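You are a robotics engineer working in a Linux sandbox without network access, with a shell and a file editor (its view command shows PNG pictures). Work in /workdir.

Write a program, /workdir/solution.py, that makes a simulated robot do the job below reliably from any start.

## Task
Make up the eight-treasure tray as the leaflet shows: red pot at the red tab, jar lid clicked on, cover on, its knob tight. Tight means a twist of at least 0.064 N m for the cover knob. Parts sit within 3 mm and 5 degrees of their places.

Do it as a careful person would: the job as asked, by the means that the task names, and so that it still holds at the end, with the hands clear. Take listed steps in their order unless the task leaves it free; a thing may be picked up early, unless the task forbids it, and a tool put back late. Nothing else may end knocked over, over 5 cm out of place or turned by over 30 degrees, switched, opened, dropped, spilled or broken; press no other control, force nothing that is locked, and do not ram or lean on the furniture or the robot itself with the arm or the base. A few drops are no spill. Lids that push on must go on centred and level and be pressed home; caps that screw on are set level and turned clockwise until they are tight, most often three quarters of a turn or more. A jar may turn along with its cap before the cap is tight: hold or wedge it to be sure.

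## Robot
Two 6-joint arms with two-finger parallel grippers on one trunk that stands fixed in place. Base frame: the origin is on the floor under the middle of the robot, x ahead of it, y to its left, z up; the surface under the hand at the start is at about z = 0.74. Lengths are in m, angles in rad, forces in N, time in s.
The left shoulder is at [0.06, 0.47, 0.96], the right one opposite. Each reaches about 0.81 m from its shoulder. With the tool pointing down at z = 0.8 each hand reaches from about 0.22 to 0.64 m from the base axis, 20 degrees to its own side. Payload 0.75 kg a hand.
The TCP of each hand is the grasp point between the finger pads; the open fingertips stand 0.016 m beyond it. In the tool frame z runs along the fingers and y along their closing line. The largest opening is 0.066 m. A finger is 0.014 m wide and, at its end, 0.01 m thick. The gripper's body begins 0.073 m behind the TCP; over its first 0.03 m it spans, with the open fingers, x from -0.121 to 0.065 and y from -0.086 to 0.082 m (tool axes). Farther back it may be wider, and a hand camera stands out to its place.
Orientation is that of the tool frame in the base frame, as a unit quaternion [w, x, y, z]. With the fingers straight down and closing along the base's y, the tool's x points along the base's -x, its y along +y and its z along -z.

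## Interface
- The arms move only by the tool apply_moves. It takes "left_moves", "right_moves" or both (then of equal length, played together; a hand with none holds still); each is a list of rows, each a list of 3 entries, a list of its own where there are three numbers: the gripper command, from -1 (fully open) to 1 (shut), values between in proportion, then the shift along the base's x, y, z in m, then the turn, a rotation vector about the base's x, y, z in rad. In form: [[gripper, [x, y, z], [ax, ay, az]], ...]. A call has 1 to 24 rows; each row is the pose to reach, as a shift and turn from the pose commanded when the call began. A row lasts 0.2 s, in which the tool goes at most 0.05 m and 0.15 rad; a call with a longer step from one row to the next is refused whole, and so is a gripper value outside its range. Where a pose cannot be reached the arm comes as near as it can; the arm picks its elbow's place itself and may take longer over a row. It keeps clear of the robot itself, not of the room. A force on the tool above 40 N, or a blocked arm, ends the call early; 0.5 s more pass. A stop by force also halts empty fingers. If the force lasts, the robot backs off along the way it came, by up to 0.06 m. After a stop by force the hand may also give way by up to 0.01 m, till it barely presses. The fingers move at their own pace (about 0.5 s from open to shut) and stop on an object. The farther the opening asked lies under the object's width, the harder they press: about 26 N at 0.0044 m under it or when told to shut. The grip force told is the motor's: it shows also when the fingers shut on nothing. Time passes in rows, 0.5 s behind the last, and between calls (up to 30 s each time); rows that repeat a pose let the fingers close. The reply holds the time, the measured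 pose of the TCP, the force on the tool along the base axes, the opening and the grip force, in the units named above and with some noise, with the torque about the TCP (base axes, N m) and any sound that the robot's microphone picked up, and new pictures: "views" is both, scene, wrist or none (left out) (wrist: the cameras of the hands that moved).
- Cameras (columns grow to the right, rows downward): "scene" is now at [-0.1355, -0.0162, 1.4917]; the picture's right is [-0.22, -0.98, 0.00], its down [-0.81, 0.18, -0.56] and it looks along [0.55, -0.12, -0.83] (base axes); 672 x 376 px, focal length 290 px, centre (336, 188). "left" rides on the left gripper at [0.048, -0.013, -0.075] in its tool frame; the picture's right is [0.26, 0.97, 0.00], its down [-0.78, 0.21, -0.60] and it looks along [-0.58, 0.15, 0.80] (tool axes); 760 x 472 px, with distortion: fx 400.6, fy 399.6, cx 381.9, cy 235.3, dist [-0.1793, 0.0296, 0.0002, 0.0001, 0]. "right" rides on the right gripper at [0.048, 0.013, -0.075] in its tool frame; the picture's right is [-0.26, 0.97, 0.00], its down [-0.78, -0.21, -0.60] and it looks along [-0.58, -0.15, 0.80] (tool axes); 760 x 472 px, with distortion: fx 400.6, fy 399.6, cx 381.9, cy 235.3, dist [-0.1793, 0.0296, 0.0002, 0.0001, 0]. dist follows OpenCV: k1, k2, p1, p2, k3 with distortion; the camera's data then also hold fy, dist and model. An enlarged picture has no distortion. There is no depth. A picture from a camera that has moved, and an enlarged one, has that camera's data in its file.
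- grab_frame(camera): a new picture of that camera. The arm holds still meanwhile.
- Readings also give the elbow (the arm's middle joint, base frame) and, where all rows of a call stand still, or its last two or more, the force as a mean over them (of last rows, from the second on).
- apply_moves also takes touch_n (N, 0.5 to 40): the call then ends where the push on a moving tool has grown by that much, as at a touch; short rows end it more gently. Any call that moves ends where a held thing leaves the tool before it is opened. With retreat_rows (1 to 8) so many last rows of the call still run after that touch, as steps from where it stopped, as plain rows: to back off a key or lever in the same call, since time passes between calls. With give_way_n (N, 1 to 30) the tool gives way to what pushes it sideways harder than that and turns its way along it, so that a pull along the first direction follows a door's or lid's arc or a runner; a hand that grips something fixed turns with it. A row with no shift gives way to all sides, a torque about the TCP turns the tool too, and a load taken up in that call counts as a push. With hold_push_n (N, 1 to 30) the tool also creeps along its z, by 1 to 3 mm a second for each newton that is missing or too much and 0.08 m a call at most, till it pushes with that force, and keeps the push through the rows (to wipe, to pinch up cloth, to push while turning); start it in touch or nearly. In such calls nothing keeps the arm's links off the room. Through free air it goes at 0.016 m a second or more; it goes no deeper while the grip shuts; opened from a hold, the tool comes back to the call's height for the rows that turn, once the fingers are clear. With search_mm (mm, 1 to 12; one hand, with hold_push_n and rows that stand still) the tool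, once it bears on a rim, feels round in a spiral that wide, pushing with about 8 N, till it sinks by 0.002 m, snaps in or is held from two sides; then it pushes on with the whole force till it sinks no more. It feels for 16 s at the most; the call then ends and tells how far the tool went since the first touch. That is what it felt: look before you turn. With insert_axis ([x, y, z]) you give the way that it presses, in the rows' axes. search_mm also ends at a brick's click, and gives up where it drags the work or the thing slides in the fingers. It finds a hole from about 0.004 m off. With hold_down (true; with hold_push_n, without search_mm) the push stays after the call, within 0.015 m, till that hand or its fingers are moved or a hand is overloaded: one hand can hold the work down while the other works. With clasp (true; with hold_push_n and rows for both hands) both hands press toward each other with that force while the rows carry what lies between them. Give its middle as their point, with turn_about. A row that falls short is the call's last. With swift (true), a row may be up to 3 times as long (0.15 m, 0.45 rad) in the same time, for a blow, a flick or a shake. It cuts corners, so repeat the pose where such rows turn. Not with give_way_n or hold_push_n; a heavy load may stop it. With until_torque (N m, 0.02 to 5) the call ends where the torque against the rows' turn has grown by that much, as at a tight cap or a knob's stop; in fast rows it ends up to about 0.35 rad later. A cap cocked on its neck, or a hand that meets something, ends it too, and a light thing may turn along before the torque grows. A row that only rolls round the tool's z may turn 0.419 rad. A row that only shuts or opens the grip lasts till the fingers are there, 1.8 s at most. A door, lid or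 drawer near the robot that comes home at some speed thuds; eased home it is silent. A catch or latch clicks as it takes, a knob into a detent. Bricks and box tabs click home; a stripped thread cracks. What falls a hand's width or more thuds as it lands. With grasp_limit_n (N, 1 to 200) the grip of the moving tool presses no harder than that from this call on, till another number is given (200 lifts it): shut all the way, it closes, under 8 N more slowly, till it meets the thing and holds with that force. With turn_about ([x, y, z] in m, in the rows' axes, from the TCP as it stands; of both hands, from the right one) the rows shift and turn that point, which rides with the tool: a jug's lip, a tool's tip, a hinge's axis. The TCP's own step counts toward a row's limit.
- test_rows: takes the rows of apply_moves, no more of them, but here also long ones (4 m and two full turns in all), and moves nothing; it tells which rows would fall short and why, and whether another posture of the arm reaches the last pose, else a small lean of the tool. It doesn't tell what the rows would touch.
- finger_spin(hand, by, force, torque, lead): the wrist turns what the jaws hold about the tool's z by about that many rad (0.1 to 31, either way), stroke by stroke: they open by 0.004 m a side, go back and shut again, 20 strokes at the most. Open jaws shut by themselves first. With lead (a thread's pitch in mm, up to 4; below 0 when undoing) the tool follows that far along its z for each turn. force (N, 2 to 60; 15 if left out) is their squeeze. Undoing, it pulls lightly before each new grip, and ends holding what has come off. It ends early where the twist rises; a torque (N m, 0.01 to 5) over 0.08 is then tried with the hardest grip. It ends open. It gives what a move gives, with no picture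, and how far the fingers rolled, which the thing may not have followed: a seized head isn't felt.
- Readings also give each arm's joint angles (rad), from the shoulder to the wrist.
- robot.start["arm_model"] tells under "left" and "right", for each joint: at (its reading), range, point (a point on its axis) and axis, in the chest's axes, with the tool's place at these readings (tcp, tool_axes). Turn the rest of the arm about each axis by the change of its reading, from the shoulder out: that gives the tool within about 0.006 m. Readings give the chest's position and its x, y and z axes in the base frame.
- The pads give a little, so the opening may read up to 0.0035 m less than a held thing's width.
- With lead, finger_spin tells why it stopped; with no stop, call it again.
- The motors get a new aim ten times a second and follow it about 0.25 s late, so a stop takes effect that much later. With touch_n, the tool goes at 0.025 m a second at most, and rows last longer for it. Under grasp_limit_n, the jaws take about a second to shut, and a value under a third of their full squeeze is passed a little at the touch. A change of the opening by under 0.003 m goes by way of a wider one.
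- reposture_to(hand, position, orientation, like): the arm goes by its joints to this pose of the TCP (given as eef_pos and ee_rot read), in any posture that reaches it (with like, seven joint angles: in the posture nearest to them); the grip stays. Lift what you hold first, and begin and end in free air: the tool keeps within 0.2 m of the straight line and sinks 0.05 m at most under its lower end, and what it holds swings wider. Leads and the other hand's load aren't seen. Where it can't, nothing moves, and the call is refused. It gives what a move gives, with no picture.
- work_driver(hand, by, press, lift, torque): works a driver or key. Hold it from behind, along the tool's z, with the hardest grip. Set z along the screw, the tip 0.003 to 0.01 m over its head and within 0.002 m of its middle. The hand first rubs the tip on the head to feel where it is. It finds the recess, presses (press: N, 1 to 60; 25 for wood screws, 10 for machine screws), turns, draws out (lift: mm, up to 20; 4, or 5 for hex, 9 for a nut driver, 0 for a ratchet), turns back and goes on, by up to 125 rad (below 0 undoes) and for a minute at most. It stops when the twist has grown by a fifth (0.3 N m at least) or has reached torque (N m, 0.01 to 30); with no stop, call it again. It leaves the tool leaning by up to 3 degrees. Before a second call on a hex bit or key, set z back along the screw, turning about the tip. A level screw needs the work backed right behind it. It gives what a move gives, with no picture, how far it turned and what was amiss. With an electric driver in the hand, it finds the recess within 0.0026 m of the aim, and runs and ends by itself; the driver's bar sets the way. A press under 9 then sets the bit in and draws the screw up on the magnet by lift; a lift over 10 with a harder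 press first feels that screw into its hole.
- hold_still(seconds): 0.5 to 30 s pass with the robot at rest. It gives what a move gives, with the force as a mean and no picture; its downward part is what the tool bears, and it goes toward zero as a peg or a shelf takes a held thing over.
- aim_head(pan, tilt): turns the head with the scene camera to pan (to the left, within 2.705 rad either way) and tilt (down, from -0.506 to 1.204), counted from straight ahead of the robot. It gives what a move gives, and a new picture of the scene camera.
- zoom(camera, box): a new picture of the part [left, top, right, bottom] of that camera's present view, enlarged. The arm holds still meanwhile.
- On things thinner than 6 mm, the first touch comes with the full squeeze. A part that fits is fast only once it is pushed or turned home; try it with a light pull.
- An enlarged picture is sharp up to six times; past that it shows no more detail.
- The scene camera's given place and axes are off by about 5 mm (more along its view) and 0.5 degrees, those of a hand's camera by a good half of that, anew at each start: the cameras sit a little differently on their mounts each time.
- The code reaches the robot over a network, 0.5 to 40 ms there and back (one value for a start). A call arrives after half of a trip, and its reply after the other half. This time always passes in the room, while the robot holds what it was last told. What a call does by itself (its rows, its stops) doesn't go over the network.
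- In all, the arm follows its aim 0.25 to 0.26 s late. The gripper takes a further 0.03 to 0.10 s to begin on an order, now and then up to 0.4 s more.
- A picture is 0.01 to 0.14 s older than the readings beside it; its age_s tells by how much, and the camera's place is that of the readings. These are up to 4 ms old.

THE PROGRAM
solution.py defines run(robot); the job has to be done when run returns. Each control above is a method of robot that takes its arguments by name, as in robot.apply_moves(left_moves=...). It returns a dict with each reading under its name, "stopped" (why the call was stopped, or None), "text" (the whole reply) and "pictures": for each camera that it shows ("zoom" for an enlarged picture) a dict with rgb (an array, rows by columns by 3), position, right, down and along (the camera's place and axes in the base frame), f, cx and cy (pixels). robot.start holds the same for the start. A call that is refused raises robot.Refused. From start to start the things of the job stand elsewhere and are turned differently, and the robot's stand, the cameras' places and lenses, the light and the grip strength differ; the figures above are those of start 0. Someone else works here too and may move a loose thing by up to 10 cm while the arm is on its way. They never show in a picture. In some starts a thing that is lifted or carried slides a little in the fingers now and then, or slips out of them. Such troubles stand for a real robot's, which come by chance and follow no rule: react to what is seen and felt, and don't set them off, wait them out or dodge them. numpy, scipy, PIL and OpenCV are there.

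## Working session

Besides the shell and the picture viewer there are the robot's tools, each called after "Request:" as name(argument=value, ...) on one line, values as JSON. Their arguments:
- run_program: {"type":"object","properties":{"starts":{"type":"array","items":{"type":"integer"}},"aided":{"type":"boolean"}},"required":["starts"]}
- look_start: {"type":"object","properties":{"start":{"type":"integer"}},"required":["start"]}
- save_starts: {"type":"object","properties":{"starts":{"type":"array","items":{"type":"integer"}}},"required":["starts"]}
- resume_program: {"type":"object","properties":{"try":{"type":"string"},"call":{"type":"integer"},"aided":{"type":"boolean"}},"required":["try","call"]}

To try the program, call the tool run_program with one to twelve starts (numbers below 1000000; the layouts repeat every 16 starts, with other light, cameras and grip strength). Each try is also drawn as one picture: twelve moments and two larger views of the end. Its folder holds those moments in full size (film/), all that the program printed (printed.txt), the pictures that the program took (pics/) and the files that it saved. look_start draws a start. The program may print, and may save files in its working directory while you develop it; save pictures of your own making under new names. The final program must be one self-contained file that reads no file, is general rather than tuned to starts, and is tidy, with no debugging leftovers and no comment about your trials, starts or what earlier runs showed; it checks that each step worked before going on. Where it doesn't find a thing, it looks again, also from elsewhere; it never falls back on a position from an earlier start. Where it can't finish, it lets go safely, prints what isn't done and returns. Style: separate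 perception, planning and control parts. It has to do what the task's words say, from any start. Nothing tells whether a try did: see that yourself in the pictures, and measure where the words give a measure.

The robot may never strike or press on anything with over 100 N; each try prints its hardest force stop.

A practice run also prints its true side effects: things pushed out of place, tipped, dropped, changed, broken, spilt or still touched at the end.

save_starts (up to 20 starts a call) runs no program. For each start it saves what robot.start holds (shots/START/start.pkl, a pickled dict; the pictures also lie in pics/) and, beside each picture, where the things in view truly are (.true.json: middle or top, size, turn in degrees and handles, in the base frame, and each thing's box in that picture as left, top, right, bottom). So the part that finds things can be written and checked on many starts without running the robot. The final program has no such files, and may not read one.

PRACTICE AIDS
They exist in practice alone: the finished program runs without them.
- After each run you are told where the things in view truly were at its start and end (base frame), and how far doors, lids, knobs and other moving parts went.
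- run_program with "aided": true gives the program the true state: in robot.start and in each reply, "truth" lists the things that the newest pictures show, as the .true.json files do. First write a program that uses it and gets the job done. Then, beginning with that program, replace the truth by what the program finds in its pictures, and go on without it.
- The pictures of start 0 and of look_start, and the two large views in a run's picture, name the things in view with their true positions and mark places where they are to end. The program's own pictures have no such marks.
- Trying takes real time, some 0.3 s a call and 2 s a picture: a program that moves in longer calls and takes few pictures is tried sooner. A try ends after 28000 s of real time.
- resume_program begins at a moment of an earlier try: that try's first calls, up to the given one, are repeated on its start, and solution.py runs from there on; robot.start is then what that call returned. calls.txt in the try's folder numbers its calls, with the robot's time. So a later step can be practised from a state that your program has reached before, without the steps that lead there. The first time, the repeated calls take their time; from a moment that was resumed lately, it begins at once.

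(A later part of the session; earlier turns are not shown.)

```bash
cd /workdir; cat src/30_planner.py
```

```text
# ======================================================================================================
# Planning: grips, routes and paths
# ======================================================================================================

class Site:
    """The heights, over the table, of what stands on it: the given things and anything foreign."""

    CELL = 0.002

    def __init__(self, things, foreign, margin=0.003):
        heights = np.zeros(table_grid(self.CELL).shape[:2], np.float32)
        solids = [carry(thing.pose, solid.corners) for thing in things for solid in thing.shape.solids + thing.shape.glass]
        for corners in sorted(solids, key=lambda corners: corners[:, 2].max()):
            self.draw(heights, corners, corners[:, 2].max() - TABLE_Z)
        foreign = cv2.resize(foreign, heights.shape[::-1], interpolation=cv2.INTER_NEAREST)
        self.taken = (heights > 0) | (foreign > 0.012)
        self.tight, self.roomy, self.foreign = self.grown(heights, margin), self.grown(heights, 0.012), self.grown(foreign, 0.01)

    @classmethod
    def draw(cls, image, corners, value):
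        cells = np.round((corners[:, :2] - WORK_AREA[0]) / cls.CELL)[:, ::-1].astype(np.int32)
        cv2.fillConvexPoly(image, cv2.convexHull(cells), float(value))

    def grown(self, heights, margin):
        size = 2 * round(margin / self.CELL) + 1
        return cv2.dilate(np.where(heights > 0, heights + margin, -0.002), cv2.getStructuringElement(cv2.MORPH_ELLIPSE, (size, size)))

    def cells(self, x, y):
        return tuple(np.clip(((values - low) / self.CELL + 0.5).astype(int), 0, size - 1)
                     for values, low, size in zip((x, y), WORK_AREA[0], self.taken.shape))

    def depths(self, poses, points):
        """For each pose, how deep the points reach into the things (with a tight and a roomy margin) and into
        anything foreign (below 0 they are clear), and how many of them are in anything foreign."""
        rows = []
        for part in np.array_split(poses, 1 + len(poses) // 2000):
            x, y, z = np.moveaxis(part[:, :3] @ np.c_[points, np.ones(len(points))].T, 1, 0)
            cells = self.cells(x, y)
            depths = [heights[cells] + TABLE_Z - z for heights in (self.tight, self.roomy, self.foreign)]
            rows.append([*(depth.max(axis=1) for depth in depths), ramp(depths[2], 0, 0.012).sum(axis=1)])
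        return np.hstack(rows)


class Leg:
    """One pick and place: the arm, the tool's pose in the thing's frame and the width that it grips. The thing goes to
    `spot` on the table or, without one, to its place in the tray, turned by `turn`."""

    def __init__(self, thing, arm, grip, width, spot=None, turn=0.0):
        self.thing, self.arm, self.grip, self.width, self.spot, self.turn = thing, arm, grip, width, spot, turn
        self.gap = thing.handle.gap_for(width)

    def hover(self, tool, more=0.0):
        """A pose, drawn back from a tool pose at the thing, in which the fingertips are well over the thing."""
        return backed(tool, self.thing.corners()[:, 2].max() - carry(tool, PAD)[2] + 0.013 + more)


class Planner:
    """Chooses arms, grips and paths. A grip has an azimuth, and a lean about the line along which the fingers close;
    leaning outward lengthens the reach."""

    AZIMUTHS, LEANS = np.arange(24) * 15 * DEG, np.r_[-20:40:5, 40:53:2.5] * DEG
    SPOT_COST = 2.5

    def __init__(self, kit, arms, eyes):
        self.kit, self.arms, self.eyes = kit, arms, eyes
        self.bench = np.zeros(table_grid(Site.CELL).shape[:2], np.uint8)
        self.troubles = []

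    def mark_bench(self):
        """Things may be put down on the part of the table where they stand now."""
        Site.draw(self.bench, np.vstack([thing.corners() for thing in self.kit.found()]), 1)
        self.bench = cv2.dilate(self.bench, np.ones((17, 41)))

    def give_up(self, spot):
        Site.draw(self.bench, ring(0.04, 0, 12) + spot[:3, 3], 0)

    def site_without(self, *things, **options):
        return Site(self.kit.others(*things), self.eyes.foreign, **options)

    def grips(self, handle):
        """The tool's poses in the thing's frame, by azimuth and lean, and the width at each azimuth (nan: no grip)."""
        def grip(azimuth, lean):
            rotation = rot_z(azimuth) @ rot_y(-lean) @ DOWN
            return pose_of(handle.place + (0.004 * np.cos(lean) + 0.005 * abs(np.sin(lean))) * UP - rotation @ PAD, rotation)

        widths = np.full(len(self.AZIMUTHS), np.nan)
        widths[::len(widths) // len(handle.widths)] = handle.widths
        return np.array([[grip(azimuth, lean) for lean in self.LEANS] for azimuth in self.AZIMUTHS]), widths

    @staticmethod
    def strain(arm, tools, spare=0.0):
        """How awkward tool poses, and those a little above them, are for an arm; infinite where it can't take them with
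        some leeway to spare."""
        cost = 0.6 * (np.arccos(np.clip(-tools[..., 2, 2], -1, 1)) / (45 * DEG)) ** 2
        for height in (0.0, 0.04):
            joints = arm.calibration.joints_for(raised(tools, height))
            cost = cost + (0.5 * ramp(joints[..., 1], 1.03, 1.19) ** 2 + 0.5 * ramp(joints[..., 2], 0.9, 0.53) ** 2
                           + 0.5 * ramp(joints[..., 4], 0.7, 0.35) ** 2 + 0.25 * joints[..., 3] ** 2 + 0.02 * joints[..., 5] ** 2)
            leeway = arm.chain.leeway(joints)
            cost = np.where(leeway < spare, np.inf, cost + 2 * ramp(leeway, 0.02, 0))
        return cost

    def costs(self, arm, tools, gap, site, allowed=True, spare=0.0):
        """The strain of tool poses, with more for coming near anything and for being like poses that brought trouble."""
        costs = np.where(allowed, self.strain(arm, tools, spare), np.inf)
        possible = np.isfinite(costs)
        if possible.any():
            tight, roomy, _, intruding = site.depths(tools[possible], hand_points(round(gap, 3)))
            costs[possible] += np.where(tight > 0, np.inf, ramp(roomy, 0, 0.012) + 1.5 * np.sqrt(intruding) + 0.3 * intruding)
        for pose in self.troubles:
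            turn, shift = (np.linalg.norm(part, axis=(-2, -1)) for part in np.split(tools - pose, [3], axis=-1))
            costs += 0.6 * ramp(turn, 0.9, 0.3) * (shift < 0.12)
        return costs

    def next_leg(self, thing):
        """The next leg of a thing's way to its place or, where the table is too crowded for any way, one that makes room."""
        kit = self.kit
        with contextlib.suppress(Trouble):
            return self.route(thing, kit.place_of(thing))
        for other in sorted(set(kit.loose()) - {thing}, key=lambda other: abs(other.pose[1, 3])):
            with contextlib.suppress(Trouble):
                spot = self.route(thing, kit.place_of(thing), despite=other).spot
                needed = min([pose[:3, 3] for pose in (thing.pose, spot) if pose is not None],
                             key=lambda place: length(place - other.pose[:3, 3]))
                return self.route(other, kit.place_of(other), kept_free=ring(0.07, 0) + needed)
        raise Trouble(f"no way found to bring the {thing.name} to its place")

    def route(self, thing, place, kept_free=None, despite=None):
        """The first leg of the easiest way of a thing to a place: straight there, or to a spot where it can be gripped
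        anew, by either hand. With `kept_free`, the corners of an area, it goes to a spot outside that area. The thing
        given as `despite` is taken to be out of the way."""
        site, (grips, widths), gap = self.site_without(thing, despite), self.grips(thing.handle), thing.handle.widest_gap
        turns = np.arange(0, 2 * np.pi - 0.01, thing.period or self.AZIMUTHS[1])
        goals, allowed = np.array([turned(place, turn) for turn in turns]), np.isfinite(widths)[:, None]
        fetch = np.array([self.costs(arm, thing.pose @ grips, gap, site, allowed) for arm in self.arms])
        deliver = np.array([self.costs(arm, goals[:, None, None] @ grips, gap, site, allowed) for arm in self.arms])
        options = []
        if kept_free is None:
            swing = np.abs(wrapped(turns + yaw_of(place) - yaw_of(thing.pose)))
            totals = fetch[:, None] + deliver + 0.05 * swing[:, None, None]
            options = [(cost, Leg(thing, self.arms[k], grips[a, n], widths[a], turn=turns[t]), goals[t])
                       for cost, (k, t, a, n) in cheapest(totals, 40)]
            options = [next((option for option in options if self.can_carry(*option[1:])), (np.inf, None, None))]
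        if not options or options[0][0] > self.SPOT_COST + 0.5:
            options += self.detours(thing, site, fetch, deliver.min(axis=1), kept_free)
        for _, leg, goal in sorted(options, key=lambda option: option[0]):
            if leg and self.can_carry(leg, goal):
                return leg
        raise Trouble(f"no way found for the {thing.name}")

    def detours(self, thing, site, fetch, deliver, kept_free):
        """Ways by a spot on the table, as (cost, first leg, spot)."""
        handle, (grips, widths) = thing.handle, self.grips(thing.handle)
        places, room = self.spots(thing, thing.upright, site, kept_free)
        if not len(places):
            return []
        tools = np.array([standing(place, 0) @ thing.upright for place in places])[:, None, None] @ grips
        stay = np.array([self.costs(arm, tools, handle.widest_gap + 0.004, site, spare=0.035) for arm in self.arms])
        options = []
        for y, yaw in enumerate(self.AZIMUTHS):
            there = np.roll(stay, -y, axis=2)
            onward = (there + deliver[:, None]).min(axis=(0, 2, 3), initial=np.inf if kept_free is None else 4 * self.SPOT_COST)
            onward += room[:, y] + self.SPOT_COST
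            for cost, (k, s, a, n) in cheapest(there + fetch[:, None] + onward[:, None, None], 4):
                spot = standing(places[s], yaw) @ thing.upright
                options.append((cost, Leg(thing, self.arms[k], grips[a, n], widths[a], spot), spot))
        return options

    def righting(self, thing):
        """The leg that sets a fallen thing upright on a free spot or, failing that, lays it down so that this can be done."""
        site, leans = self.site_without(thing), [pose_of(rotation=rot_y(lean * DEG)) for lean in range(0, 360, 10)]
        widths = np.repeat([width for width, _ in thing.pinches], len(leans))
        grips = np.array([frame @ lean @ pose_of(-PAD) for _, frame in thing.pinches for lean in leans])
        fetch = self.pinch_costs(thing, thing.pose[None], grips, widths, self.site_without(thing, margin=0.001))
        finish, options = None, []
        for rest in [thing.upright, *thing.lying]:
            spots, room = self.resting_poses(thing, rest, site)
            stay = self.pinch_costs(thing, spots, grips, widths, site) + room[:, None]
            if finish is None:
                finish, onward = stay.min(axis=1, keepdims=True, initial=np.inf), 0
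            else:
                onward = self.SPOT_COST + (stay + finish).min(axis=(0, 2))[:, None]
            options += [(cost, Leg(thing, self.arms[k], grips[g], widths[g], spots[s]))
                        for cost, (k, s, g) in cheapest(fetch + stay + onward, 1)]
            if options and options[0][0] < 2 * self.SPOT_COST:
                break
        if options:
            return min(options, key=lambda option: option[0])[1]
        if tilt_of(thing.pose) > 35 * DEG:
            raise Trouble(f"no way found to pick up the {thing.name}")
        return self.route(thing, self.kit.place_of(thing), kept_free=self.kit.tray.corners())

    def pinch_costs(self, thing, poses, grips, widths, site):
        """By arm, pose and grip: the cost of gripping a thing in poses that differ only in their place and azimuth."""
        costs = np.full((len(self.arms), len(poses), len(grips)), np.inf)
        for width in set(widths) if len(poses) else ():
            gap, slopes = thing.handle.gap_for(width), poses[0, 2, :3] @ grips[:, :3, :3]
            chosen = [g for g in np.flatnonzero((widths == width) & (slopes[:, 2] < -0.3) & (np.abs(slopes[:, 1]) < 0.65))
                      if self.gets_round(thing, poses[0], grips[g], gap)]
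            for k, arm in enumerate(self.arms):
                costs[k][:, chosen] = self.costs(arm, poses[:, None] @ grips[chosen], gap, site) + 3 * slopes[chosen, 1] ** 2
        return costs

    @staticmethod
    def gets_round(thing, pose, grip, gap):
        """Whether the open hand can come down to a grip without touching the thing."""
        starts, ends = (carry(tool, hand_points(round(gap, 3))) for tool in (grip, inverse(pose) @ backed(pose @ grip, 0.08)))
        return not any(solid.cuts(starts, ends, 0.002).any() for solid in thing.shape.solids + thing.shape.glass)

    def refuge(self, arm):
        """The leg that ends with an arm's load on a free spot near by."""
        thing, grip, site = arm.load, inverse(arm.hold), self.site_without(arm.load)
        for rest in [thing.upright, *thing.lying]:
            spots, room = self.resting_poses(thing, rest, site)
            costs = self.costs(arm, spots @ grip, thing.handle.gap_for(arm.gap), site) + room
            for _, index in cheapest(costs + 2 * np.linalg.norm(spots[:, :2, 3] - arm.tool[:2, 3], axis=1), 1):
                return Leg(thing, arm, grip, arm.gap, spots[index])
        raise Trouble(f"no free spot for the {thing.name}")

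    def resting_poses(self, thing, rest, site):
        """Some free poses of a thing that rests on the table in a given way, and the cost of the room that it has in each."""
        places, room = self.spots(thing, rest, site)
        free = np.argwhere(np.isfinite(room))
        free = free[np.random.default_rng(0).permutation(len(free))[:1500]]
        return np.array([standing(places[s], self.AZIMUTHS[y]) @ rest for s, y in free]).reshape(-1, 4, 4), room[tuple(free.T)]

    def spots(self, thing, rest, site, kept_free=None):
        """New, free places for a thing that rests in a given way, and the cost of the room that it has there in each azimuth."""
        free = ((self.bench > 0) & ~site.taken).astype(np.uint8)
        if kept_free is not None:
            Site.draw(free, kept_free, 0)
        distance = cv2.distanceTransform(free, cv2.DIST_L2, 5) * Site.CELL
        base = spread_over(carry(rest, thing.shape.hull.corners))[:, :2]
        wanted = np.zeros_like(free, bool)
        wanted[::14, ::14] = True
        wanted[::2, ::2] |= (distance == cv2.dilate(distance, np.ones((5, 5))))[::2, ::2]
        wanted &= np.linalg.norm((table_grid(Site.CELL) - carry(thing.pose, thing.handle.place))[..., :2], axis=-1) > 0.008
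        places = table_grid(Site.CELL)[wanted & (distance > 0.5 * np.linalg.norm(base, axis=1).max())][:, :2]
        turned_base = np.array([base @ rot_z(yaw)[:2, :2].T for yaw in self.AZIMUTHS])
        room = distance[site.cells(*np.moveaxis(places[:, None, None] + turned_base, -1, 0))].min(axis=2)
        usable = room.max(axis=1, initial=0) > 0.006
        return places[usable], np.where(room > 0.006, 1.5 * ramp(room, 0.02, 0.006), np.inf)[usable]

    def can_carry(self, leg, goal):
        ends = leg.arm.calibration.joints_for(raised(np.array([leg.thing.pose, goal]) @ leg.grip, 0.05))
        return self.level_path(leg.arm, *ends)[1] < 15 * DEG

    @staticmethod
    def level_path(arm, start, end):
        """Joint angles from one posture to another that keep a load as level as the wrist allows, and the most that the
        load tips on the way."""
        plain = np.linspace(start, end, 25)
        poses = np.array([arm.chain.pose(joints) for joints in plain])
        up = unit(np.linspace(poses[0, 2, :3], poses[-1, 2, :3], len(poses)))
        tips = np.cross(np.einsum("nij,nj->ni", poses[:, :3, :3], up), UP)
        for share in (1.0, 0.7, 0.4):
            path = arm.chain.solve(np.array([twisted(pose, np.r_[0, 0, 0, share * tip], pose[:3, 3] - Chain.HAND * pose[:3, 2])
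                                             for pose, tip in zip(poses, tips)]))
            path[:, :3] = plain[:, :3]
            if path[:, 4].min() > 0.3 and np.abs(np.diff(path, axis=0)).max() < 0.4 and np.abs(path).max() < 3.05:
                return path, (1 - share) * np.linalg.norm(tips, axis=1).max()
        return plain, np.linalg.norm(tips, axis=1).max()

    def path(self, arm, goal):
        """Runs of joint angles by which the tool goes up as far as needed, over everything on the way, and down to a pose."""
        site, start, points = self.site_without(arm.load), arm.tool, self.bulk(arm)
        level = max(min(start[2, 3], goal[2, 3]), *(self.over_everything(pose, points) for pose in (start, goal)))
        for _ in range(12):
            rise, fall = (arm.chain.within_reach(arm.calibration.joints_for(np.array(
                [raised(pose, share * max(0, level - pose[2, 3])) for share in np.linspace(0, 1, 6)]))) for pose in (start, goal))
            across = self.level_path(arm, rise[-1], fall[-1])[0] if arm.load else np.linspace(rise[-1], fall[-1], 25)
            depth = site.depths(np.array([arm.calibration.true_pose(joints) for joints in across]), points)[1:3].max()
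            if depth < 0 or level > TABLE_Z + 0.25:
                break
            level += depth + 0.006
        return [run for run in (rise, across, fall[::-1]) if np.abs(run[0] - run[-1]).max() > 0.005]

    @staticmethod
    def over_everything(tool, points):
        """The tool's height at which the points clear any loose thing, wherever it may have been put."""
        return TABLE_Z + COVER_STUD + 0.008 - (points @ tool[2, :3]).min()

    @staticmethod
    def bulk(arm):
        """Points spread over the hand and its load, in the tool frame."""
        points = hand_points(round(max(arm.gap, arm.wanted_gap), 2))
        if arm.load is None:
            return points
        corners = arm.load.shape.hull.corners
        return np.vstack([points, carry(arm.hold, np.vstack([spread_over(corners), corners]))])

    def viewpoint(self, arm, tool):
        """A free pose, drawn back from a tool pose, from which the hand's camera sees what is to be gripped there."""
        view = tool @ pose_of([0.015, 0, -0.065])
        points = self.bulk(arm)
        return raised(view, max(0.0, self.site_without().depths(view[None], points)[1, 0], self.over_everything(view, points) - view[2, 3]))

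    @staticmethod
    def lookout(arm, x, y):
        """A pose from which a hand's camera sees a place of the table past the fingers; for a far place it leans outward."""
        outward = np.r_[[x, y] - arm.chain.shoulder[:2], 0]
        lean = 30 * DEG * ramp(length(outward), 0.52, 0.75)
        over = pose_of([x, y, TABLE_Z], rot_of(lean * np.cross(unit(outward), UP)) @ DOWN) @ pose_of([0.06, 0, -0.2])
        return raised(over, TABLE_Z + 0.2 - over[2, 3])

    def tray_shift(self, shifted_so_far):
        """A shift of the tray that brings all its free places within easy reach and keeps it close to where it stood, and the
        things in its way."""
        kit, filled, tools, options = self.kit, [self.kit.tray], [], []
        for thing in kit.sequence:
            (grips, widths), place = self.grips(thing.handle), kit.place_of(thing)
            poses = place @ grips[np.isfinite(widths)].reshape(-1, 4, 4)
            tight, roomy = Site(filled, 0 * self.eyes.foreign).depths(poses, hand_points(round(thing.handle.widest_gap, 3)))[:2]
            filled.append(Body(place, thing.shape))
            if not thing.placed:
                tools.append((poses[tight < 0], ramp(roomy[tight < 0], 0, 0.012)))
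        for shift in box(*[0.006 * np.arange(-10, 11)] * 2, (0,)):
            away = length(shifted_so_far + shift)
            if not shift.any() or away < 0.061 and not self.hemmed_in(shift):
                worst = max(min((self.strain(arm, shifted(poses, shift)) + near).min() for arm in self.arms) for poses, near in tools)
                outline = cv2.convexHull(self.swept(shift)[:, :2].astype(np.float32))
                in_way = [thing for thing in kit.loose() if shift.any() and cv2.intersectConvexConvex(outline, footprint(thing))[0] > 0]
                options.append((min(worst, 20) + 0.5 * shift.any() + 15 * length(shift) + 0.8 * len(in_way) + 3 * (away > 0.044), shift, in_way))
        return min(options, key=lambda option: option[0])[1:]

    def hemmed_in(self, shift):
        """Whether the tray would end on something that is not part of the job."""
        places = carry(shifted(self.kit.tray.pose, shift), ring(0.12, 0))[:, :2]
        cells = np.clip((places - WORK_AREA[0]) / Eyes.FOREIGN_CELL, 0, np.array(self.eyes.foreign.shape) - 1).astype(int)
        return self.eyes.foreign[tuple(cells.T)].max() > 0.012

    def swept(self, shift):
        """Corners of the area that the tray and its tab take up while they are shifted."""
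        corners = carry(self.kit.tray.pose, np.vstack([octagon(0.1215, 0), box((0.137,), (-0.02, 0.02), (0,))]))
        return np.vstack([corners, corners + shift])

    def drag(self, shift):
        """The leg that shifts the tray, gripped by one of the walls across the way."""
        tray, site, options = self.kit.tray, self.site_without(self.kit.tray), []
        grips, widths = self.grips(tray.handle)
        for wall in np.arange(8) * np.pi / 4:
            poses = pose_of(rotation=rot_z(wall)) @ grips[np.isfinite(widths)]
            slant = length(np.cross(turned(tray.pose, wall)[:3, 1], unit(shift)))
            for arm in self.arms:
                costs = sum(self.costs(arm, shifted(tray.pose, way) @ poses, tray.handle.widest_gap, site) for way in (0 * shift, shift))
                options += [(cost + 2 * slant, Leg(tray, arm, poses[index], widths[0], shifted(tray.pose, shift)))
                            for cost, index in cheapest(costs, 1)]
        if not options:
            raise Trouble("no wall of the tray is within reach")
        return min(options, key=lambda option: option[0])[1]

    def press(self, thing):
        """The leg that brings the nearly shut fingertips onto the middle of a thing's top."""
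        grips = self.grips(Handle((0, 0, thing.height), [0.0] * 24, 0.006))[0]
        costs = np.array([self.costs(arm, thing.pose @ grips, 0.012, self.site_without(thing)) for arm in self.arms])
        for _, (k, a, n) in cheapest(costs, 1):
            return Leg(thing, self.arms[k], grips[a, n], 0.0)
        raise Trouble(f"the {thing.name} is out of reach")

    def strokes(self, knob):
        """The leg by which the knob on its stud is gripped for a stroke, and how far the hand can turn it from there."""
        (grips, widths), site, options = self.grips(knob.handle), self.site_without(knob), []
        for arm in self.arms:
            costs = self.costs(arm, knob.pose @ grips, knob.handle.widest_gap, site)
            for count in range(2, 11):
                worst = np.max([np.roll(costs, k, axis=0) for k in range(count + 1)], axis=0)
                options += [(cost + 2.5 / count, Leg(knob, arm, grips[index], widths[0]), self.AZIMUTHS[count])
                            for cost, index in cheapest(worst, 1)]
        if not options:
            raise Trouble(f"the {knob.name} is out of reach")
        return min(options, key=lambda option: option[0])[1:]


def cheapest(costs, count):
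    """The lowest finite entries of an array, as (cost, index)."""
    flat = costs.ravel()
    finite = np.flatnonzero(np.isfinite(flat))
    return [(flat[k], np.unravel_index(k, costs.shape)) for k in finite[np.argsort(flat[finite])[:count]]]
```

```bash
cd /workdir; cat src/40_arm.py src/60_job.py
```

```text
# ======================================================================================================
# Control: the link to the robot, and its arms
# ======================================================================================================

class Link:
    """The robot and its newest readings."""

    def __init__(self, robot):
        self.robot, self.readings, self.sounds = robot, dict(robot.start), []

    def call(self, control, **arguments):
        try:
            reply = getattr(self.robot, control)(**arguments)
        except self.robot.Refused as refusal:
            raise Trouble(f"the robot refused {control}: {refusal}") from refusal
        self.readings.update(reply)
        self.sounds += [line[len("heard:"):].strip() for line in reply["text"].splitlines() if line.startswith("heard:")]
        return reply


class Arm:
    """One arm. Its soft joints sag and stick, so each command leads the joint angles that are wanted.

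    `tool` is the true pose of the tool, `aim` the pose last commanded, `load` the thing in the hand and `hold` that
    thing's pose in the tool frame.
    """

    STIFFNESS = np.array([43.0, 265, 227, 18, 37, 10])  # N m / rad
    BREAKAWAY = np.array([0.001, 0.0015, 0.002, 0.002, 0.002, 0.002])  # a shorter way gets only a part of the lead

    def __init__(self, link, side):
        self.link, self.side, self.sign = link, side, 1 if side == "left" else -1
        self.chain = Chain(side, link.readings)
        self.calibration = Calibration(self.chain)
        self.aim = self.chain.pose(self.joints)
        self.mount = inverse(self.aim) @ camera_pose(link.readings["pictures"][side])
        self.rest = self.chain.solve(pose_of([0.3, 0.56 * self.sign, 1.03], rot_z(0.36 * self.sign) @ DOWN))
        self.wanted_gap, self.bias = WIDEST_GAP, np.zeros(6)
        self.load = self.hold = None

    def reading(self, name):
        return self.link.readings[f"{self.side}_{name}"]

    @property
    def joints(self):
        """The joint angles, with the digits that their readings lack taken from the position of the tool."""
        joints = self.chain.from_reading(self.reading("joint angles"))
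        jacobian = self.chain.jacobian(joints)[:3]
        miss = self.reading("eef_pos") - self.chain.pose(joints)[:3, 3]
        return joints + jacobian.T @ np.linalg.solve(jacobian @ jacobian.T + 0.02 * np.eye(3), miss)

    @property
    def tool(self):
        return self.calibration.true_pose(self.joints)

    @property
    def gap(self):
        return max(0.0, self.reading("finger_gap"))

    @property
    def holding(self):
        return self.load is not None and self.gap > 0.002

    def lead(self, joints, senses, force):
        """How far the command must lie beyond the joints for them to get there, moving in these senses."""
        points, axes, pose = self.chain.links(joints)
        outreach = length((points[3] - points[0])[:2]) - 0.45
        levers = axes @ np.cross(pose[:3, 2], -UP)
        sag = np.array([0, -0.0193 - 0.045 * outreach, -0.0082, -0.019 * levers[3], -0.0095 * levers[4], 0])
        friction = np.array([0.0053, 0.0127 + 0.02 * outreach, 0.0088, 0.0024, 0.0036, 0.0056])
        return sag + senses * friction + np.cross(axes, pose[:3, 3] - points) @ force / self.STIFFNESS

    def command(self, poses, **options):
        """Sends poses as rows, adding rows where a step would be too long."""
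        rows, grip = [self.aim], float(np.clip(1 - 2 * self.wanted_gap / WIDEST_GAP, -1, 1))
        for pose in poses:
            start, step = rows[-1], twist_between(rows[-1], pose)
            count = int(max(length(step[:3]) / 0.048, length(step[3:]) / 0.145)) + 1
            rows += [twisted(start, step * (k + 1) / count, start[:3, 3]) for k in range(count)]
        for first in range(1, len(rows), 24):
            twists = [twist_between(self.aim, pose) for pose in rows[first:first + 24]]
            moves = {f"{self.side}_moves": [[grip, twist[:3].tolist(), twist[3:].tolist()] for twist in twists]}
            reply = self.link.call("apply_moves", views="none", **moves, **options)
            self.aim = rows[first:first + 24][-1]
            if reply["stopped"]:
                self.aim = self.chain.pose(self.joints + self.lead(self.joints, 0, np.zeros(3)))
                raise Trouble(f"the {self.side} arm was stopped: {reply['stopped']}")

    def follow(self, path, speed, force=np.zeros(3), free=True):
        """Moves along a path of joint angles, easing in and out. In free air it learns from what is left of the way."""
        path = np.vstack([self.joints, self.chain.within_reach(path)])
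        places = np.array([self.chain.pose(joints)[:3, 3] for joints in path])
        steps = np.maximum(np.linalg.norm(np.diff(places, axis=0), axis=1), 0.25 * np.abs(np.diff(path, axis=0)).max(axis=1))
        way = np.r_[0, np.cumsum(steps + 1e-9)]
        count = int(way[-1] / (0.2 * speed)) + 2
        shares = np.linspace(0, 1, count + 1)[1:]
        marks = way[-1] * (shares - 0.1 * np.sin(2 * np.pi * shares))
        previous, senses, poses = path[0], np.zeros(6), []
        for joints in np.stack([np.interp(marks, way, angles) for angles in path.T], axis=1):
            previous, senses = joints, np.clip(senses + (joints - previous) / self.BREAKAWAY, -1, 1)
            pose = self.chain.pose(joints + self.lead(joints, senses, force))
            poses.append(twisted(pose, self.bias, pose[:3, 3]))
        self.command(poses)
        if free:
            left = self.chain.jacobian(path[-1]) @ ((path[-1] - self.joints) * (np.abs(senses) > 0.99))
            self.bias += 0.4 * left / max(1.0, length(left[:3]) / 0.008, length(left[3:]) / 0.03)

    def go(self, pose, speed=0.04, **options):
        """Moves the tool straight to a true pose."""
        start, step = self.tool, twist_between(self.tool, pose)
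        line = np.array([twisted(start, share * step, start[:3, 3]) for share in np.linspace(0, 1, 9)[1:]])
        self.follow(self.calibration.joints_for(line), speed, **options)

    def miss(self, pose):
        """How far the tool is from a pose, sideways; height and turn count less."""
        step = twist_between(self.tool, pose)
        return length(step * [1, 1, 0.4, 0.04, 0.04, 0.04])

    def settle(self, pose, tolerance=0.001, tries=4):
        for _ in range(tries):
            if self.miss(pose) < tolerance:
                break
            self.go(pose)

    def swing_to(self, joints):
        """Goes to a posture by the robot's own planning, after which the commanded pose is known."""
        pose = self.chain.pose(joints)
        x, y, z, w = Rotation.from_matrix(pose[:3, :3]).as_quat()
        self.link.call("reposture_to", hand=self.side, position=pose[:3, 3].tolist(), orientation=[w, x, y, z],
                       like=self.chain.as_reading(joints).tolist())
        self.aim, self.bias = pose, np.zeros(6)

    def twist(self):
        """The clockwise twist that the wrist bears, its own friction included, as a mean over some readings."""
        torques = [self.link.call("hold_still", seconds=0.5)[f"{self.side}_torque"] for _ in range(5)]
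        return -np.mean(torques, axis=0) @ self.tool[:3, 2]

    def set_gap(self, gap, **options):
        self.wanted_gap = gap
        self.command([self.aim] * 2, **options)


# ======================================================================================================
# The job
# ======================================================================================================

Step = collections.namedtuple("Step", "words done action things", defaults=[()])


class Job:
    """Works through the leaflet's steps. After a trouble it clears the hands, looks over the table afresh and goes on
    with the first step that is not done."""

    MOST_TRIES, MOST_FAILURES = 10, 3

    def __init__(self, robot):
        self.link, self.kit = Link(robot), Kit()
        self.arms = [Arm(self.link, side) for side in ("left", "right")]
        self.eyes = Eyes(self.link, self.kit)
        self.planner = Planner(self.kit, self.arms, self.eyes)
        self.hands = Hands(self.kit, self.arms, self.eyes, self.planner)
        self.tray_shifted, self.tray_settled = np.zeros(3), None
        self.ready = self.knob_tight = False
        self.failures = collections.Counter()  # by thing, since the last step that worked

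    def tray_in_reach(self):
        """Whether the tray still stands where it was found to be within reach, or has no wall left to be shifted by."""
        if all(pot.placed for pot in self.kit.pots):
            return True
        return self.tray_settled is not None and length(self.kit.tray.pose[:3, 3] - self.tray_settled) < 0.02

    def trusts(self, thing):
        """Whether a thing is taken to be where it seems: it showed well, and not too much has failed with it."""
        return thing not in self.eyes.unsure and self.failures[thing] < 2

    def steps(self):
        kit = self.kit
        yield Step("look over the table", self.ready, self.get_ready)
        yield Step("find the tray", kit.tray.pose is not None, self.search, [kit.tray])
        for thing in kit.loose():
            yield Step(f"make sure of the {thing.name}", self.trusts(thing), self.search, [thing])
            yield Step(f"set the {thing.name} upright", not thing.askew, self.set_upright, [thing])
        yield Step("bring the tray within reach", kit.tray.pose is not None and self.tray_in_reach(), self.shift_tray)
        for thing in kit.sequence:
            yield Step(f"find the {thing.name}", thing.pose is not None, self.search, [thing])
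            yield Step(f"put the {thing.name} in its place", thing.placed, self.bring, [thing])
            if thing is kit.lid:
                yield Step("click the jar lid on", "snap" in self.link.sounds, self.click_lid)
        yield Step("tighten the cover knob", self.knob_tight, self.tighten_knob)
        yield Step("take the hands away", self.hands.working is None, self.hands.park)

    def steps_left(self):
        return [step for step in self.steps() if not step.done]

    def work(self):
        tries = collections.Counter()
        while self.steps_left():
            step = self.steps_left()[0]
            tries[step.words] += 1
            if tries[step.words] > self.MOST_TRIES or any(self.failures[thing] > self.MOST_FAILURES for thing in step.things):
                break
            try:
                step.action(*step.things)
                self.failures.clear()
            except Changed as news:
                print(f"Planning anew: {news}.")
                if any(arm.load for arm in self.arms):
                    self.recover()
            except Trouble as trouble:
                print(f"Could not {step.words}: {trouble}.")
                self.failures.update(step.things)
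                self.recover()

    def recover(self):
        for attempt in range(6):
            try:
                if attempt >= 3:
                    self.hands.unload()
                self.hands.get_clear()
                if self.ready:
                    self.eyes.survey()
                return
            except Trouble as trouble:
                print(f"Could not clear the hands: {trouble}.")

    def get_ready(self):
        """Takes the arms out of the head's view, finds the things, and lets each arm learn where it is."""
        for arm in self.arms:
            arm.swing_to(arm.rest)
        for arm in self.arms:
            self.hands.learn_mount(arm)
        self.eyes.aim_head(0, 0.9)
        self.eyes.survey()
        if not self.kit.found():
            raise Trouble("nothing of the job is to be seen")
        self.planner.mark_bench()
        middle = np.mean([thing.pose[1, 3] for thing in self.kit.found()])
        for arm in self.arms:
            self.hands.look_over(arm, 0.42, middle / 2 + 0.16 * arm.sign)
        self.ready = True

    def search(self, thing):
        """Looks for a thing with the hands, from one place after another, until it shows well; keeps what suits best."""
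        last_seen = np.array([0.5, 0]) if thing.pose is None else thing.pose[:2, 3]
        places = [last_seen, *itertools.product((0.36, 0.51, 0.66), (0.08, -0.08, 0.26, -0.26, 0.44, -0.44))]
        best, best_share = None, 0.0
        for x, y in sorted(places, key=lambda place: length(last_seen - place)):
            thing.pose = None
            self.hands.look_over(self.arms[int(y < 0)], x, y)
            share = self.eyes.find([thing], self.eyes.last_views)[thing]
            if thing.pose is not None and share > best_share:
                best, best_share = thing.pose, share
            thing.pose = best
            if best_share > 0.8:
                break
        if thing.pose is None:
            raise Trouble("it is nowhere to be seen")
        self.eyes.unsure.discard(thing)

    def set_upright(self, thing):
        self.hands.move_to_spot(self.planner.righting(thing))

    def shift_tray(self):
        """Shifts the tray a little where that makes its places easier to reach; what is in its way is moved first."""
        tray = self.kit.tray
        shift, in_way = self.planner.tray_shift(self.tray_shifted)
        for thing in in_way:
            self.hands.move_to_spot(self.planner.route(thing, shifted(self.kit.place_of(thing), shift), self.planner.swept(shift)))
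        if shift.any():
            self.hands.drag_tray(self.planner.drag(shift))
        self.tray_shifted, self.tray_settled = self.tray_shifted + shift, tray.pose[:3, 3]

    def bring(self, thing):
        """Brings a thing to its place, or one step nearer to it. If there is no way, the tray's place is thought over."""
        try:
            leg = self.planner.next_leg(thing)
        except Trouble:
            self.tray_settled = None
            raise
        if leg.spot is None:
            self.hands.move_into_tray(leg)
        else:
            self.hands.move_to_spot(leg)

    def click_lid(self):
        self.hands.press_lid(self.planner.press(self.kit.lid))

    def tighten_knob(self):
        self.hands.screw_on(*self.planner.strokes(self.kit.knob))
        self.knob_tight = True


def run(robot):
    job = Job(robot)
    job.work()
    if job.steps_left():
        job.recover()
        print("Not done: " + "; ".join(step.words for step in job.steps_left()) + ".")
    else:
        print("The tray is made up and its knob is tight.")
```

```bash
cd /workdir; cat src/50_skills.py
```

```text
# ======================================================================================================
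# Control: skills
# ======================================================================================================

class Hands:
    """Moves the arms about, grips things and sets them down, always by what the hand's camera shows."""

    LIGHT_GRIP, FIRM_GRIP = 10, 19  # N
    TIGHT_TWIST = 0.11  # N m; well over what is asked, as the reading is coarse
    SHORT_TURN = 6 * DEG

    def __init__(self, kit, arms, eyes, planner):
        self.kit, self.arms, self.eyes, self.planner = kit, arms, eyes, planner
        self.working = None

    def travel(self, arm, pose):
        if self.working is not arm:
            self.park()
            self.working = arm
        for run_of_joints in self.planner.path(arm, pose):
            arm.follow(run_of_joints, 0.12 if arm.load else 0.22)

    def park(self):
        if self.working:
            self.travel(self.working, self.working.calibration.true_pose(self.working.rest))
            self.working = None

    def learn_mount(self, arm):
        """Turns the resting hand about until its camera has seen the fingertips well."""
        pictures = []
        for roll in (0.6, -0.6, 1.2, -1.2, 0.0):
            pictures.append(self.eyes.picture_from(arm))
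            mount, share = self.eyes.find_mount(arm, pictures)
            if share > 0.88:
                break
            arm.swing_to(arm.rest + [0, 0, 0, 0, -0.3, roll])
        if share > 0.6:
            arm.mount = mount

    def look_over(self, arm, x, y):
        """Looks down on a place of the table with a hand's camera, by which the arm also learns where it is."""
        self.travel(arm, self.planner.lookout(arm, x, y))
        self.eyes.look(arm)

    def look_at(self, arm, thing, with_head, glance=False):
        """Looks at a thing that may have moved a little, and makes sure that nothing round it has been put elsewhere. Where
        the hand misses what the head still sees, the arm may be wrong about itself. Gives what stays amiss."""
        amiss = self.eyes.look(arm, thing, with_head=with_head)
        if glance or amiss:
            self.check_round(arm, thing.pose)
        if thing in amiss or self.kit.tray in amiss:
            arm.calibration.loosen()
            amiss = self.eyes.look(arm, thing, with_head=with_head)
        return amiss

    def sight(self, arm, thing, glance=False):
        """Makes sure that a thing is as it is taken to be."""
        amiss = self.look_at(arm, thing, thing.askew or thing.placed and not glance, glance)
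        if thing.placed:
            thing.placed = thing not in amiss and self.kit.sits(thing)
            if not thing.placed:
                raise Trouble(f"the {thing.name} does not sit in its place")
            self.kit.seat(thing)
        elif self.eyes.mistook(thing):
            raise Changed(f"the {thing.name} is turned another way than it seemed")
        if thing in amiss:
            raise Trouble(f"the {thing.name} is not where it should be")
        if thing.askew and self.kit.sits(thing):
            self.kit.seat(thing)
            raise Changed(f"the {thing.name} has settled into its place")

    def check_round(self, arm, pose):
        for thing in self.eyes.glance(pose[:3, 3], arm.load):
            raise Changed(f"the {thing.name} has been moved")

    def reach(self, leg):
        """Brings the open fingers round a thing's handle."""
        arm, thing = leg.arm, leg.thing
        arm.wanted_gap = leg.gap
        self.travel(arm, self.planner.viewpoint(arm, thing.pose @ leg.grip))
        self.sight(arm, thing, glance=True)
        arm.go(leg.hover(thing.pose @ leg.grip, 0.004), 0.06)
        self.sight(arm, thing)
        arm.settle(leg.hover(thing.pose @ leg.grip), 0.0012)
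        arm.go(thing.pose @ leg.grip, 0.03)
        self.close_in(leg)

    def close_in(self, leg):
        leg.arm.settle(leg.thing.pose @ leg.grip, 0.0012, 2)
        if leg.arm.miss(leg.thing.pose @ leg.grip) > 0.0035:
            raise Trouble(f"the fingers did not get round the {leg.thing.name}")

    def grip(self, leg, squeeze=200):
        arm, thing = leg.arm, leg.thing
        arm.set_gap(0.0, grasp_limit_n=squeeze)
        if not max(0.001, leg.width - 0.004) < arm.gap < leg.width + 0.003:
            raise Trouble(f"the fingers shut to {arm.gap * 1000:.1f} mm on the {thing.name}")

    def take(self, leg):
        arm, thing = leg.arm, leg.thing
        self.reach(leg)
        self.grip(leg)
        gripped = inverse(arm.tool) @ thing.pose @ leg.grip
        squared_up = np.r_[0, -carry(gripped, PAD)[1], 0, np.cross(gripped[:3, 1], [0, 1, 0])]
        arm.load, arm.hold = thing, twisted(gripped, squared_up, carry(gripped, PAD)) @ inverse(leg.grip)
        self.eyes.look(arm)

    def let_go(self, leg):
        """Opens the fingers, draws them back and looks where the thing has come to rest."""
        arm, thing = leg.arm, leg.thing
        held, goal, arm.load = arm.tool @ arm.hold, self.goal_of(leg), None
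        arm.set_gap(leg.gap)
        self.kit.put(thing, turned(pose_of([*held[:2, 3], goal[2, 3]], goal[:3, :3]), yaw_of(held @ inverse(goal))))
        thing.placed = leg.spot is None
        self.draw_back(leg)

    def draw_back(self, leg):
        arm, tool = leg.arm, leg.arm.tool
        arm.go(leg.hover(tool, 0.002), 0.04)
        arm.go(self.planner.viewpoint(arm, tool), 0.08)
        self.sight(arm, leg.thing)

    def goal_of(self, leg):
        return turned(self.kit.place_of(leg.thing), leg.turn) if leg.spot is None else leg.spot

    def over(self, leg, height, offset=(0, 0, 0)):
        """The tool's pose that holds the load at a height over its goal, with an offset along the load's axes."""
        return raised(self.goal_of(leg), height) @ pose_of(offset) @ inverse(leg.arm.hold)

    def height_of(self, leg):
        return leg.arm.tool[2, 3] - self.over(leg, 0)[2, 3]

    def carry_over(self, leg, height):
        """Lifts the load and carries it to a height over its goal."""
        leg.arm.go(raised(leg.arm.tool, 0.015), 0.04)
        self.travel(leg.arm, self.over(leg, height))
        self.sight_load(leg)

    def sight_load(self, leg):
        """Looks how the load sits in the fingers, and makes sure that its goal is as it was."""
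        arm, tray = leg.arm, self.kit.tray
        if not arm.holding:
            raise Trouble(f"the {leg.thing.name} has slipped out of the fingers")
        if leg.spot is not None:
            self.eyes.look(arm)
            self.check_round(arm, leg.spot)
        elif amiss := set(self.look_at(arm, tray, with_head=True)) & {leg.thing, tray}:
            raise Trouble(f"the {amiss.pop().name} is not where it should be")

    def move_to_spot(self, leg):
        self.take(leg)
        self.put_down(leg)

    def put_down(self, leg):
        self.carry_over(leg, 0.06)
        if self.lower_till_it_bears(leg) > 0.025:
            self.planner.give_up(leg.spot)
            raise Trouble(f"something is in the way of the {leg.thing.name}")
        self.let_go(leg)

    def lower_till_it_bears(self, leg):
        """Lowers the load in short steps, and gives the height over its goal at which it stops."""
        for height in np.arange(-0.002, self.height_of(leg) - 0.004, 0.006)[::-1]:
            before = self.height_of(leg)
            leg.arm.go(self.over(leg, height), 0.03, free=False)
            if self.height_of(leg) > max(before - 0.002, height + 0.004):
                break
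        return self.height_of(leg)

    def move_into_tray(self, leg):
        self.take(leg)
        self.carry_over(leg, leg.thing.depth + 0.022)
        self.lower_in(leg)
        self.let_go(leg)
        self.planner.troubles.clear()

    def lower_in(self, leg):
        """Lowers the load into its place. Where it does not go down it is lifted again."""
        for _ in range(3):
            leg.arm.go(self.over(leg, leg.thing.depth + 0.008))
            self.sight_load(leg)
            if self.feel_onto_stud(leg) if leg.thing is self.kit.knob else self.slide_in(leg):
                return
        raise Trouble(f"the {leg.thing.name} does not go down into its place")

    def feel_onto_stud(self, leg):
        """Sets the knob down on the stud's end, in one place after another, until it sinks over it."""
        arm, highest = leg.arm, 0.0
        for offset in np.vstack([np.zeros((2, 3)), ring(0.0012, 0, 5), ring(0.0023, 0, 8)]):
            arm.settle(self.over(leg, 0.007, offset), 0.0007)
            arm.go(self.over(leg, -0.0015, offset), 0.015, free=False)
            highest = max(highest, self.height_of(leg))
            if self.height_of(leg) < np.clip(highest - 0.002, 0.001, 0.002):
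                return True
            arm.go(self.over(leg, 0.008, offset), free=False)
        return False

    def slide_in(self, leg):
        """Lowers the load all the way, if it goes; a pot keeps inward until it is past the tray's lip."""
        depth, inward = leg.thing.depth, np.array([0.002, 0, 0]) * (leg.thing in self.kit.pots)
        leg.arm.settle(self.over(leg, depth + 0.005, inward), 0.0008)
        return self.ease_down(leg, max(0, depth - 0.008), 0.75 * inward) and self.ease_down(leg, -0.002, 0.2 * inward)

    def ease_down(self, leg, height, offset):
        """Lowers the load to a height, and works it round a little if it catches on an edge. Tells whether it got there."""
        arm, goal = leg.arm, self.over(leg, height, offset)
        arm.go(goal, 0.02, free=False)
        if self.height_of(leg) > height + 0.005:
            circle = [self.over(leg, self.height_of(leg) - 0.004, offset + aside) for aside in ring(0.002, 0, 8)]
            arm.follow(arm.calibration.joints_for(np.array(circle + [goal])), 0.008, free=False)
        return self.height_of(leg) < height + 0.006

    def drag_tray(self, leg):
        self.take(leg)
        for _ in range(3):
            leg.arm.go(leg.spot @ inverse(leg.arm.hold), 0.02, free=False)
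        self.let_go(leg)

    def press_lid(self, leg):
        """Presses the middle of the lid with the shut fingertips, harder and harder, until it is heard to snap."""
        arm, lid, sounds = leg.arm, leg.thing, self.eyes.link.sounds
        arm.wanted_gap = 0.012
        self.travel(arm, raised(lid.pose @ leg.grip, 0.012))
        self.sight(arm, lid)
        arm.settle(raised(lid.pose @ leg.grip, 0.005), 0.0012)
        arm.go(raised(lid.pose @ leg.grip, -0.002), 0.02, free=False)
        touch = arm.tool
        for force in range(6, 31, 4):
            if "snap" not in sounds:
                arm.go(touch, force=-force * UP, free=False)
        arm.go(raised(touch, 0.02), 0.04, free=False)
        if "snap" not in sounds:
            raise Trouble("the jar lid does not click")

    def turn(self, leg, angle, speed, force=0.0, pull=np.zeros(3)):
        """Turns the hand clockwise about the upright through the thing that it is to grip, following the thread and
        shifting by `pull`."""
        arm, start = leg.arm, leg.arm.tool
        middle, way = carry(start, inverse(leg.grip)[:3, 3]), np.r_[pull - THREAD_PITCH * angle / (2 * np.pi) * UP, -angle * UP]
        arc = [twisted(start, share * way, middle) for share in np.linspace(0, 1, 31)]
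        arm.follow(arm.calibration.joints_for(np.array(arc)), speed, -force * UP, free=False)

    def turn_back(self, leg):
        """Opens the fingers and brings them round the knob to the beginning of a stroke."""
        arm, knob = leg.arm, leg.thing
        arm.set_gap(leg.gap)
        angle = (yaw_of(knob.pose @ leg.grip @ inverse(arm.tool)) + 0.5) % (2 * np.pi) - 0.5
        arc = [turned(knob.pose, -turn) @ leg.grip for turn in np.linspace(angle, 0, 31)]
        arm.follow(arm.calibration.joints_for(np.array(arc)), 0.2)
        self.sight(arm, knob)
        self.close_in(leg)

    def run_down(self, leg, swing):
        """Runs the knob down its stud until a whole turn brings it hardly any lower. The grip is so light that the fingers
        slip once it is seated. Should the tray creep, the strokes lead it back."""
        strokes, home = round(2 * np.pi / swing), self.kit.tray.pose[:3, 3]
        travels = collections.deque([-np.inf], maxlen=strokes + 1)
        for _ in range(strokes * round(2 * THREAD_LENGTH / THREAD_PITCH)):
            self.grip(leg, self.LIGHT_GRIP)
            self.turn(leg, swing, 0.12, force=1.5, pull=np.clip(0.3 * (home - self.kit.tray.pose[:3, 3]), -0.003, 0.003))
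            self.turn_back(leg)
            travels.append(self.kit.knob_travel())
            if THREAD_LENGTH - 2 * THREAD_PITCH < travels[-1] < travels[0] + 0.4 * THREAD_PITCH:
                return
        raise Trouble("the cover knob does not run down its stud")

    def twists(self, leg, swing):
        """Turns the hand in short steps, and gives the twist in the wrist after each."""
        for _ in range(round(swing / self.SHORT_TURN)):
            self.turn(leg, self.SHORT_TURN, 0.05, force=1.5 * (leg.arm.wanted_gap == 0))
            yield leg.arm.twist()

    def tighten(self, leg, swing):
        """Turns the knob with a firm grip until the wrist feels it tight, in two grips running. The grip stays light
        enough to slip before the tray turns along."""
        friction, felt = np.mean(list(self.twists(leg, 3 * self.SHORT_TURN))), 0
        for squeeze in np.linspace(self.FIRM_GRIP, 1.5 * self.FIRM_GRIP, 12):
            self.turn_back(leg)
            if felt == 2:
                return
            self.grip(leg, squeeze)
            felt = felt + 1 if any(twist - friction > self.TIGHT_TWIST for twist in self.twists(leg, min(swing, 60 * DEG))) else 0
        raise Trouble("the cover knob does not get tight")

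    def screw_on(self, leg, swing):
        self.reach(leg)
        self.run_down(leg, swing)
        self.tighten(leg, swing)
        self.draw_back(leg)

    def get_clear(self):
        """After a trouble: puts down what the working hand still holds, lets go and parks the arm."""
        arm = self.working
        if arm is None:
            return
        self.planner.troubles.append(arm.tool)
        if arm.load and not arm.holding:
            arm.load.pose = None
        if not arm.holding or arm.load is self.kit.tray:
            arm.load = None
            arm.set_gap(min(WIDEST_GAP, arm.gap + 0.016))
        arm.go(raised(arm.tool, max(0.0, TABLE_Z + 0.13 - arm.tool[2, 3])), 0.06, free=False)
        arm.swing_to(arm.chain.within_reach(arm.joints))
        if arm.load:
            self.put_down(self.planner.refuge(arm))
        self.park()

    def unload(self):
        """The last resort: lowers what the working hand holds right where it is, and lets go when it bears."""
        arm = self.working
        if arm and arm.load:
            held = arm.tool @ arm.hold
            leg = Leg(arm.load, arm, inverse(arm.hold), arm.gap, shifted(held, (TABLE_Z - held[2, 3]) * UP))
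            with contextlib.suppress(Trouble):
                self.lower_till_it_bears(leg)
            arm.load, leg.thing.pose = None, None
            arm.set_gap(leg.gap)
```

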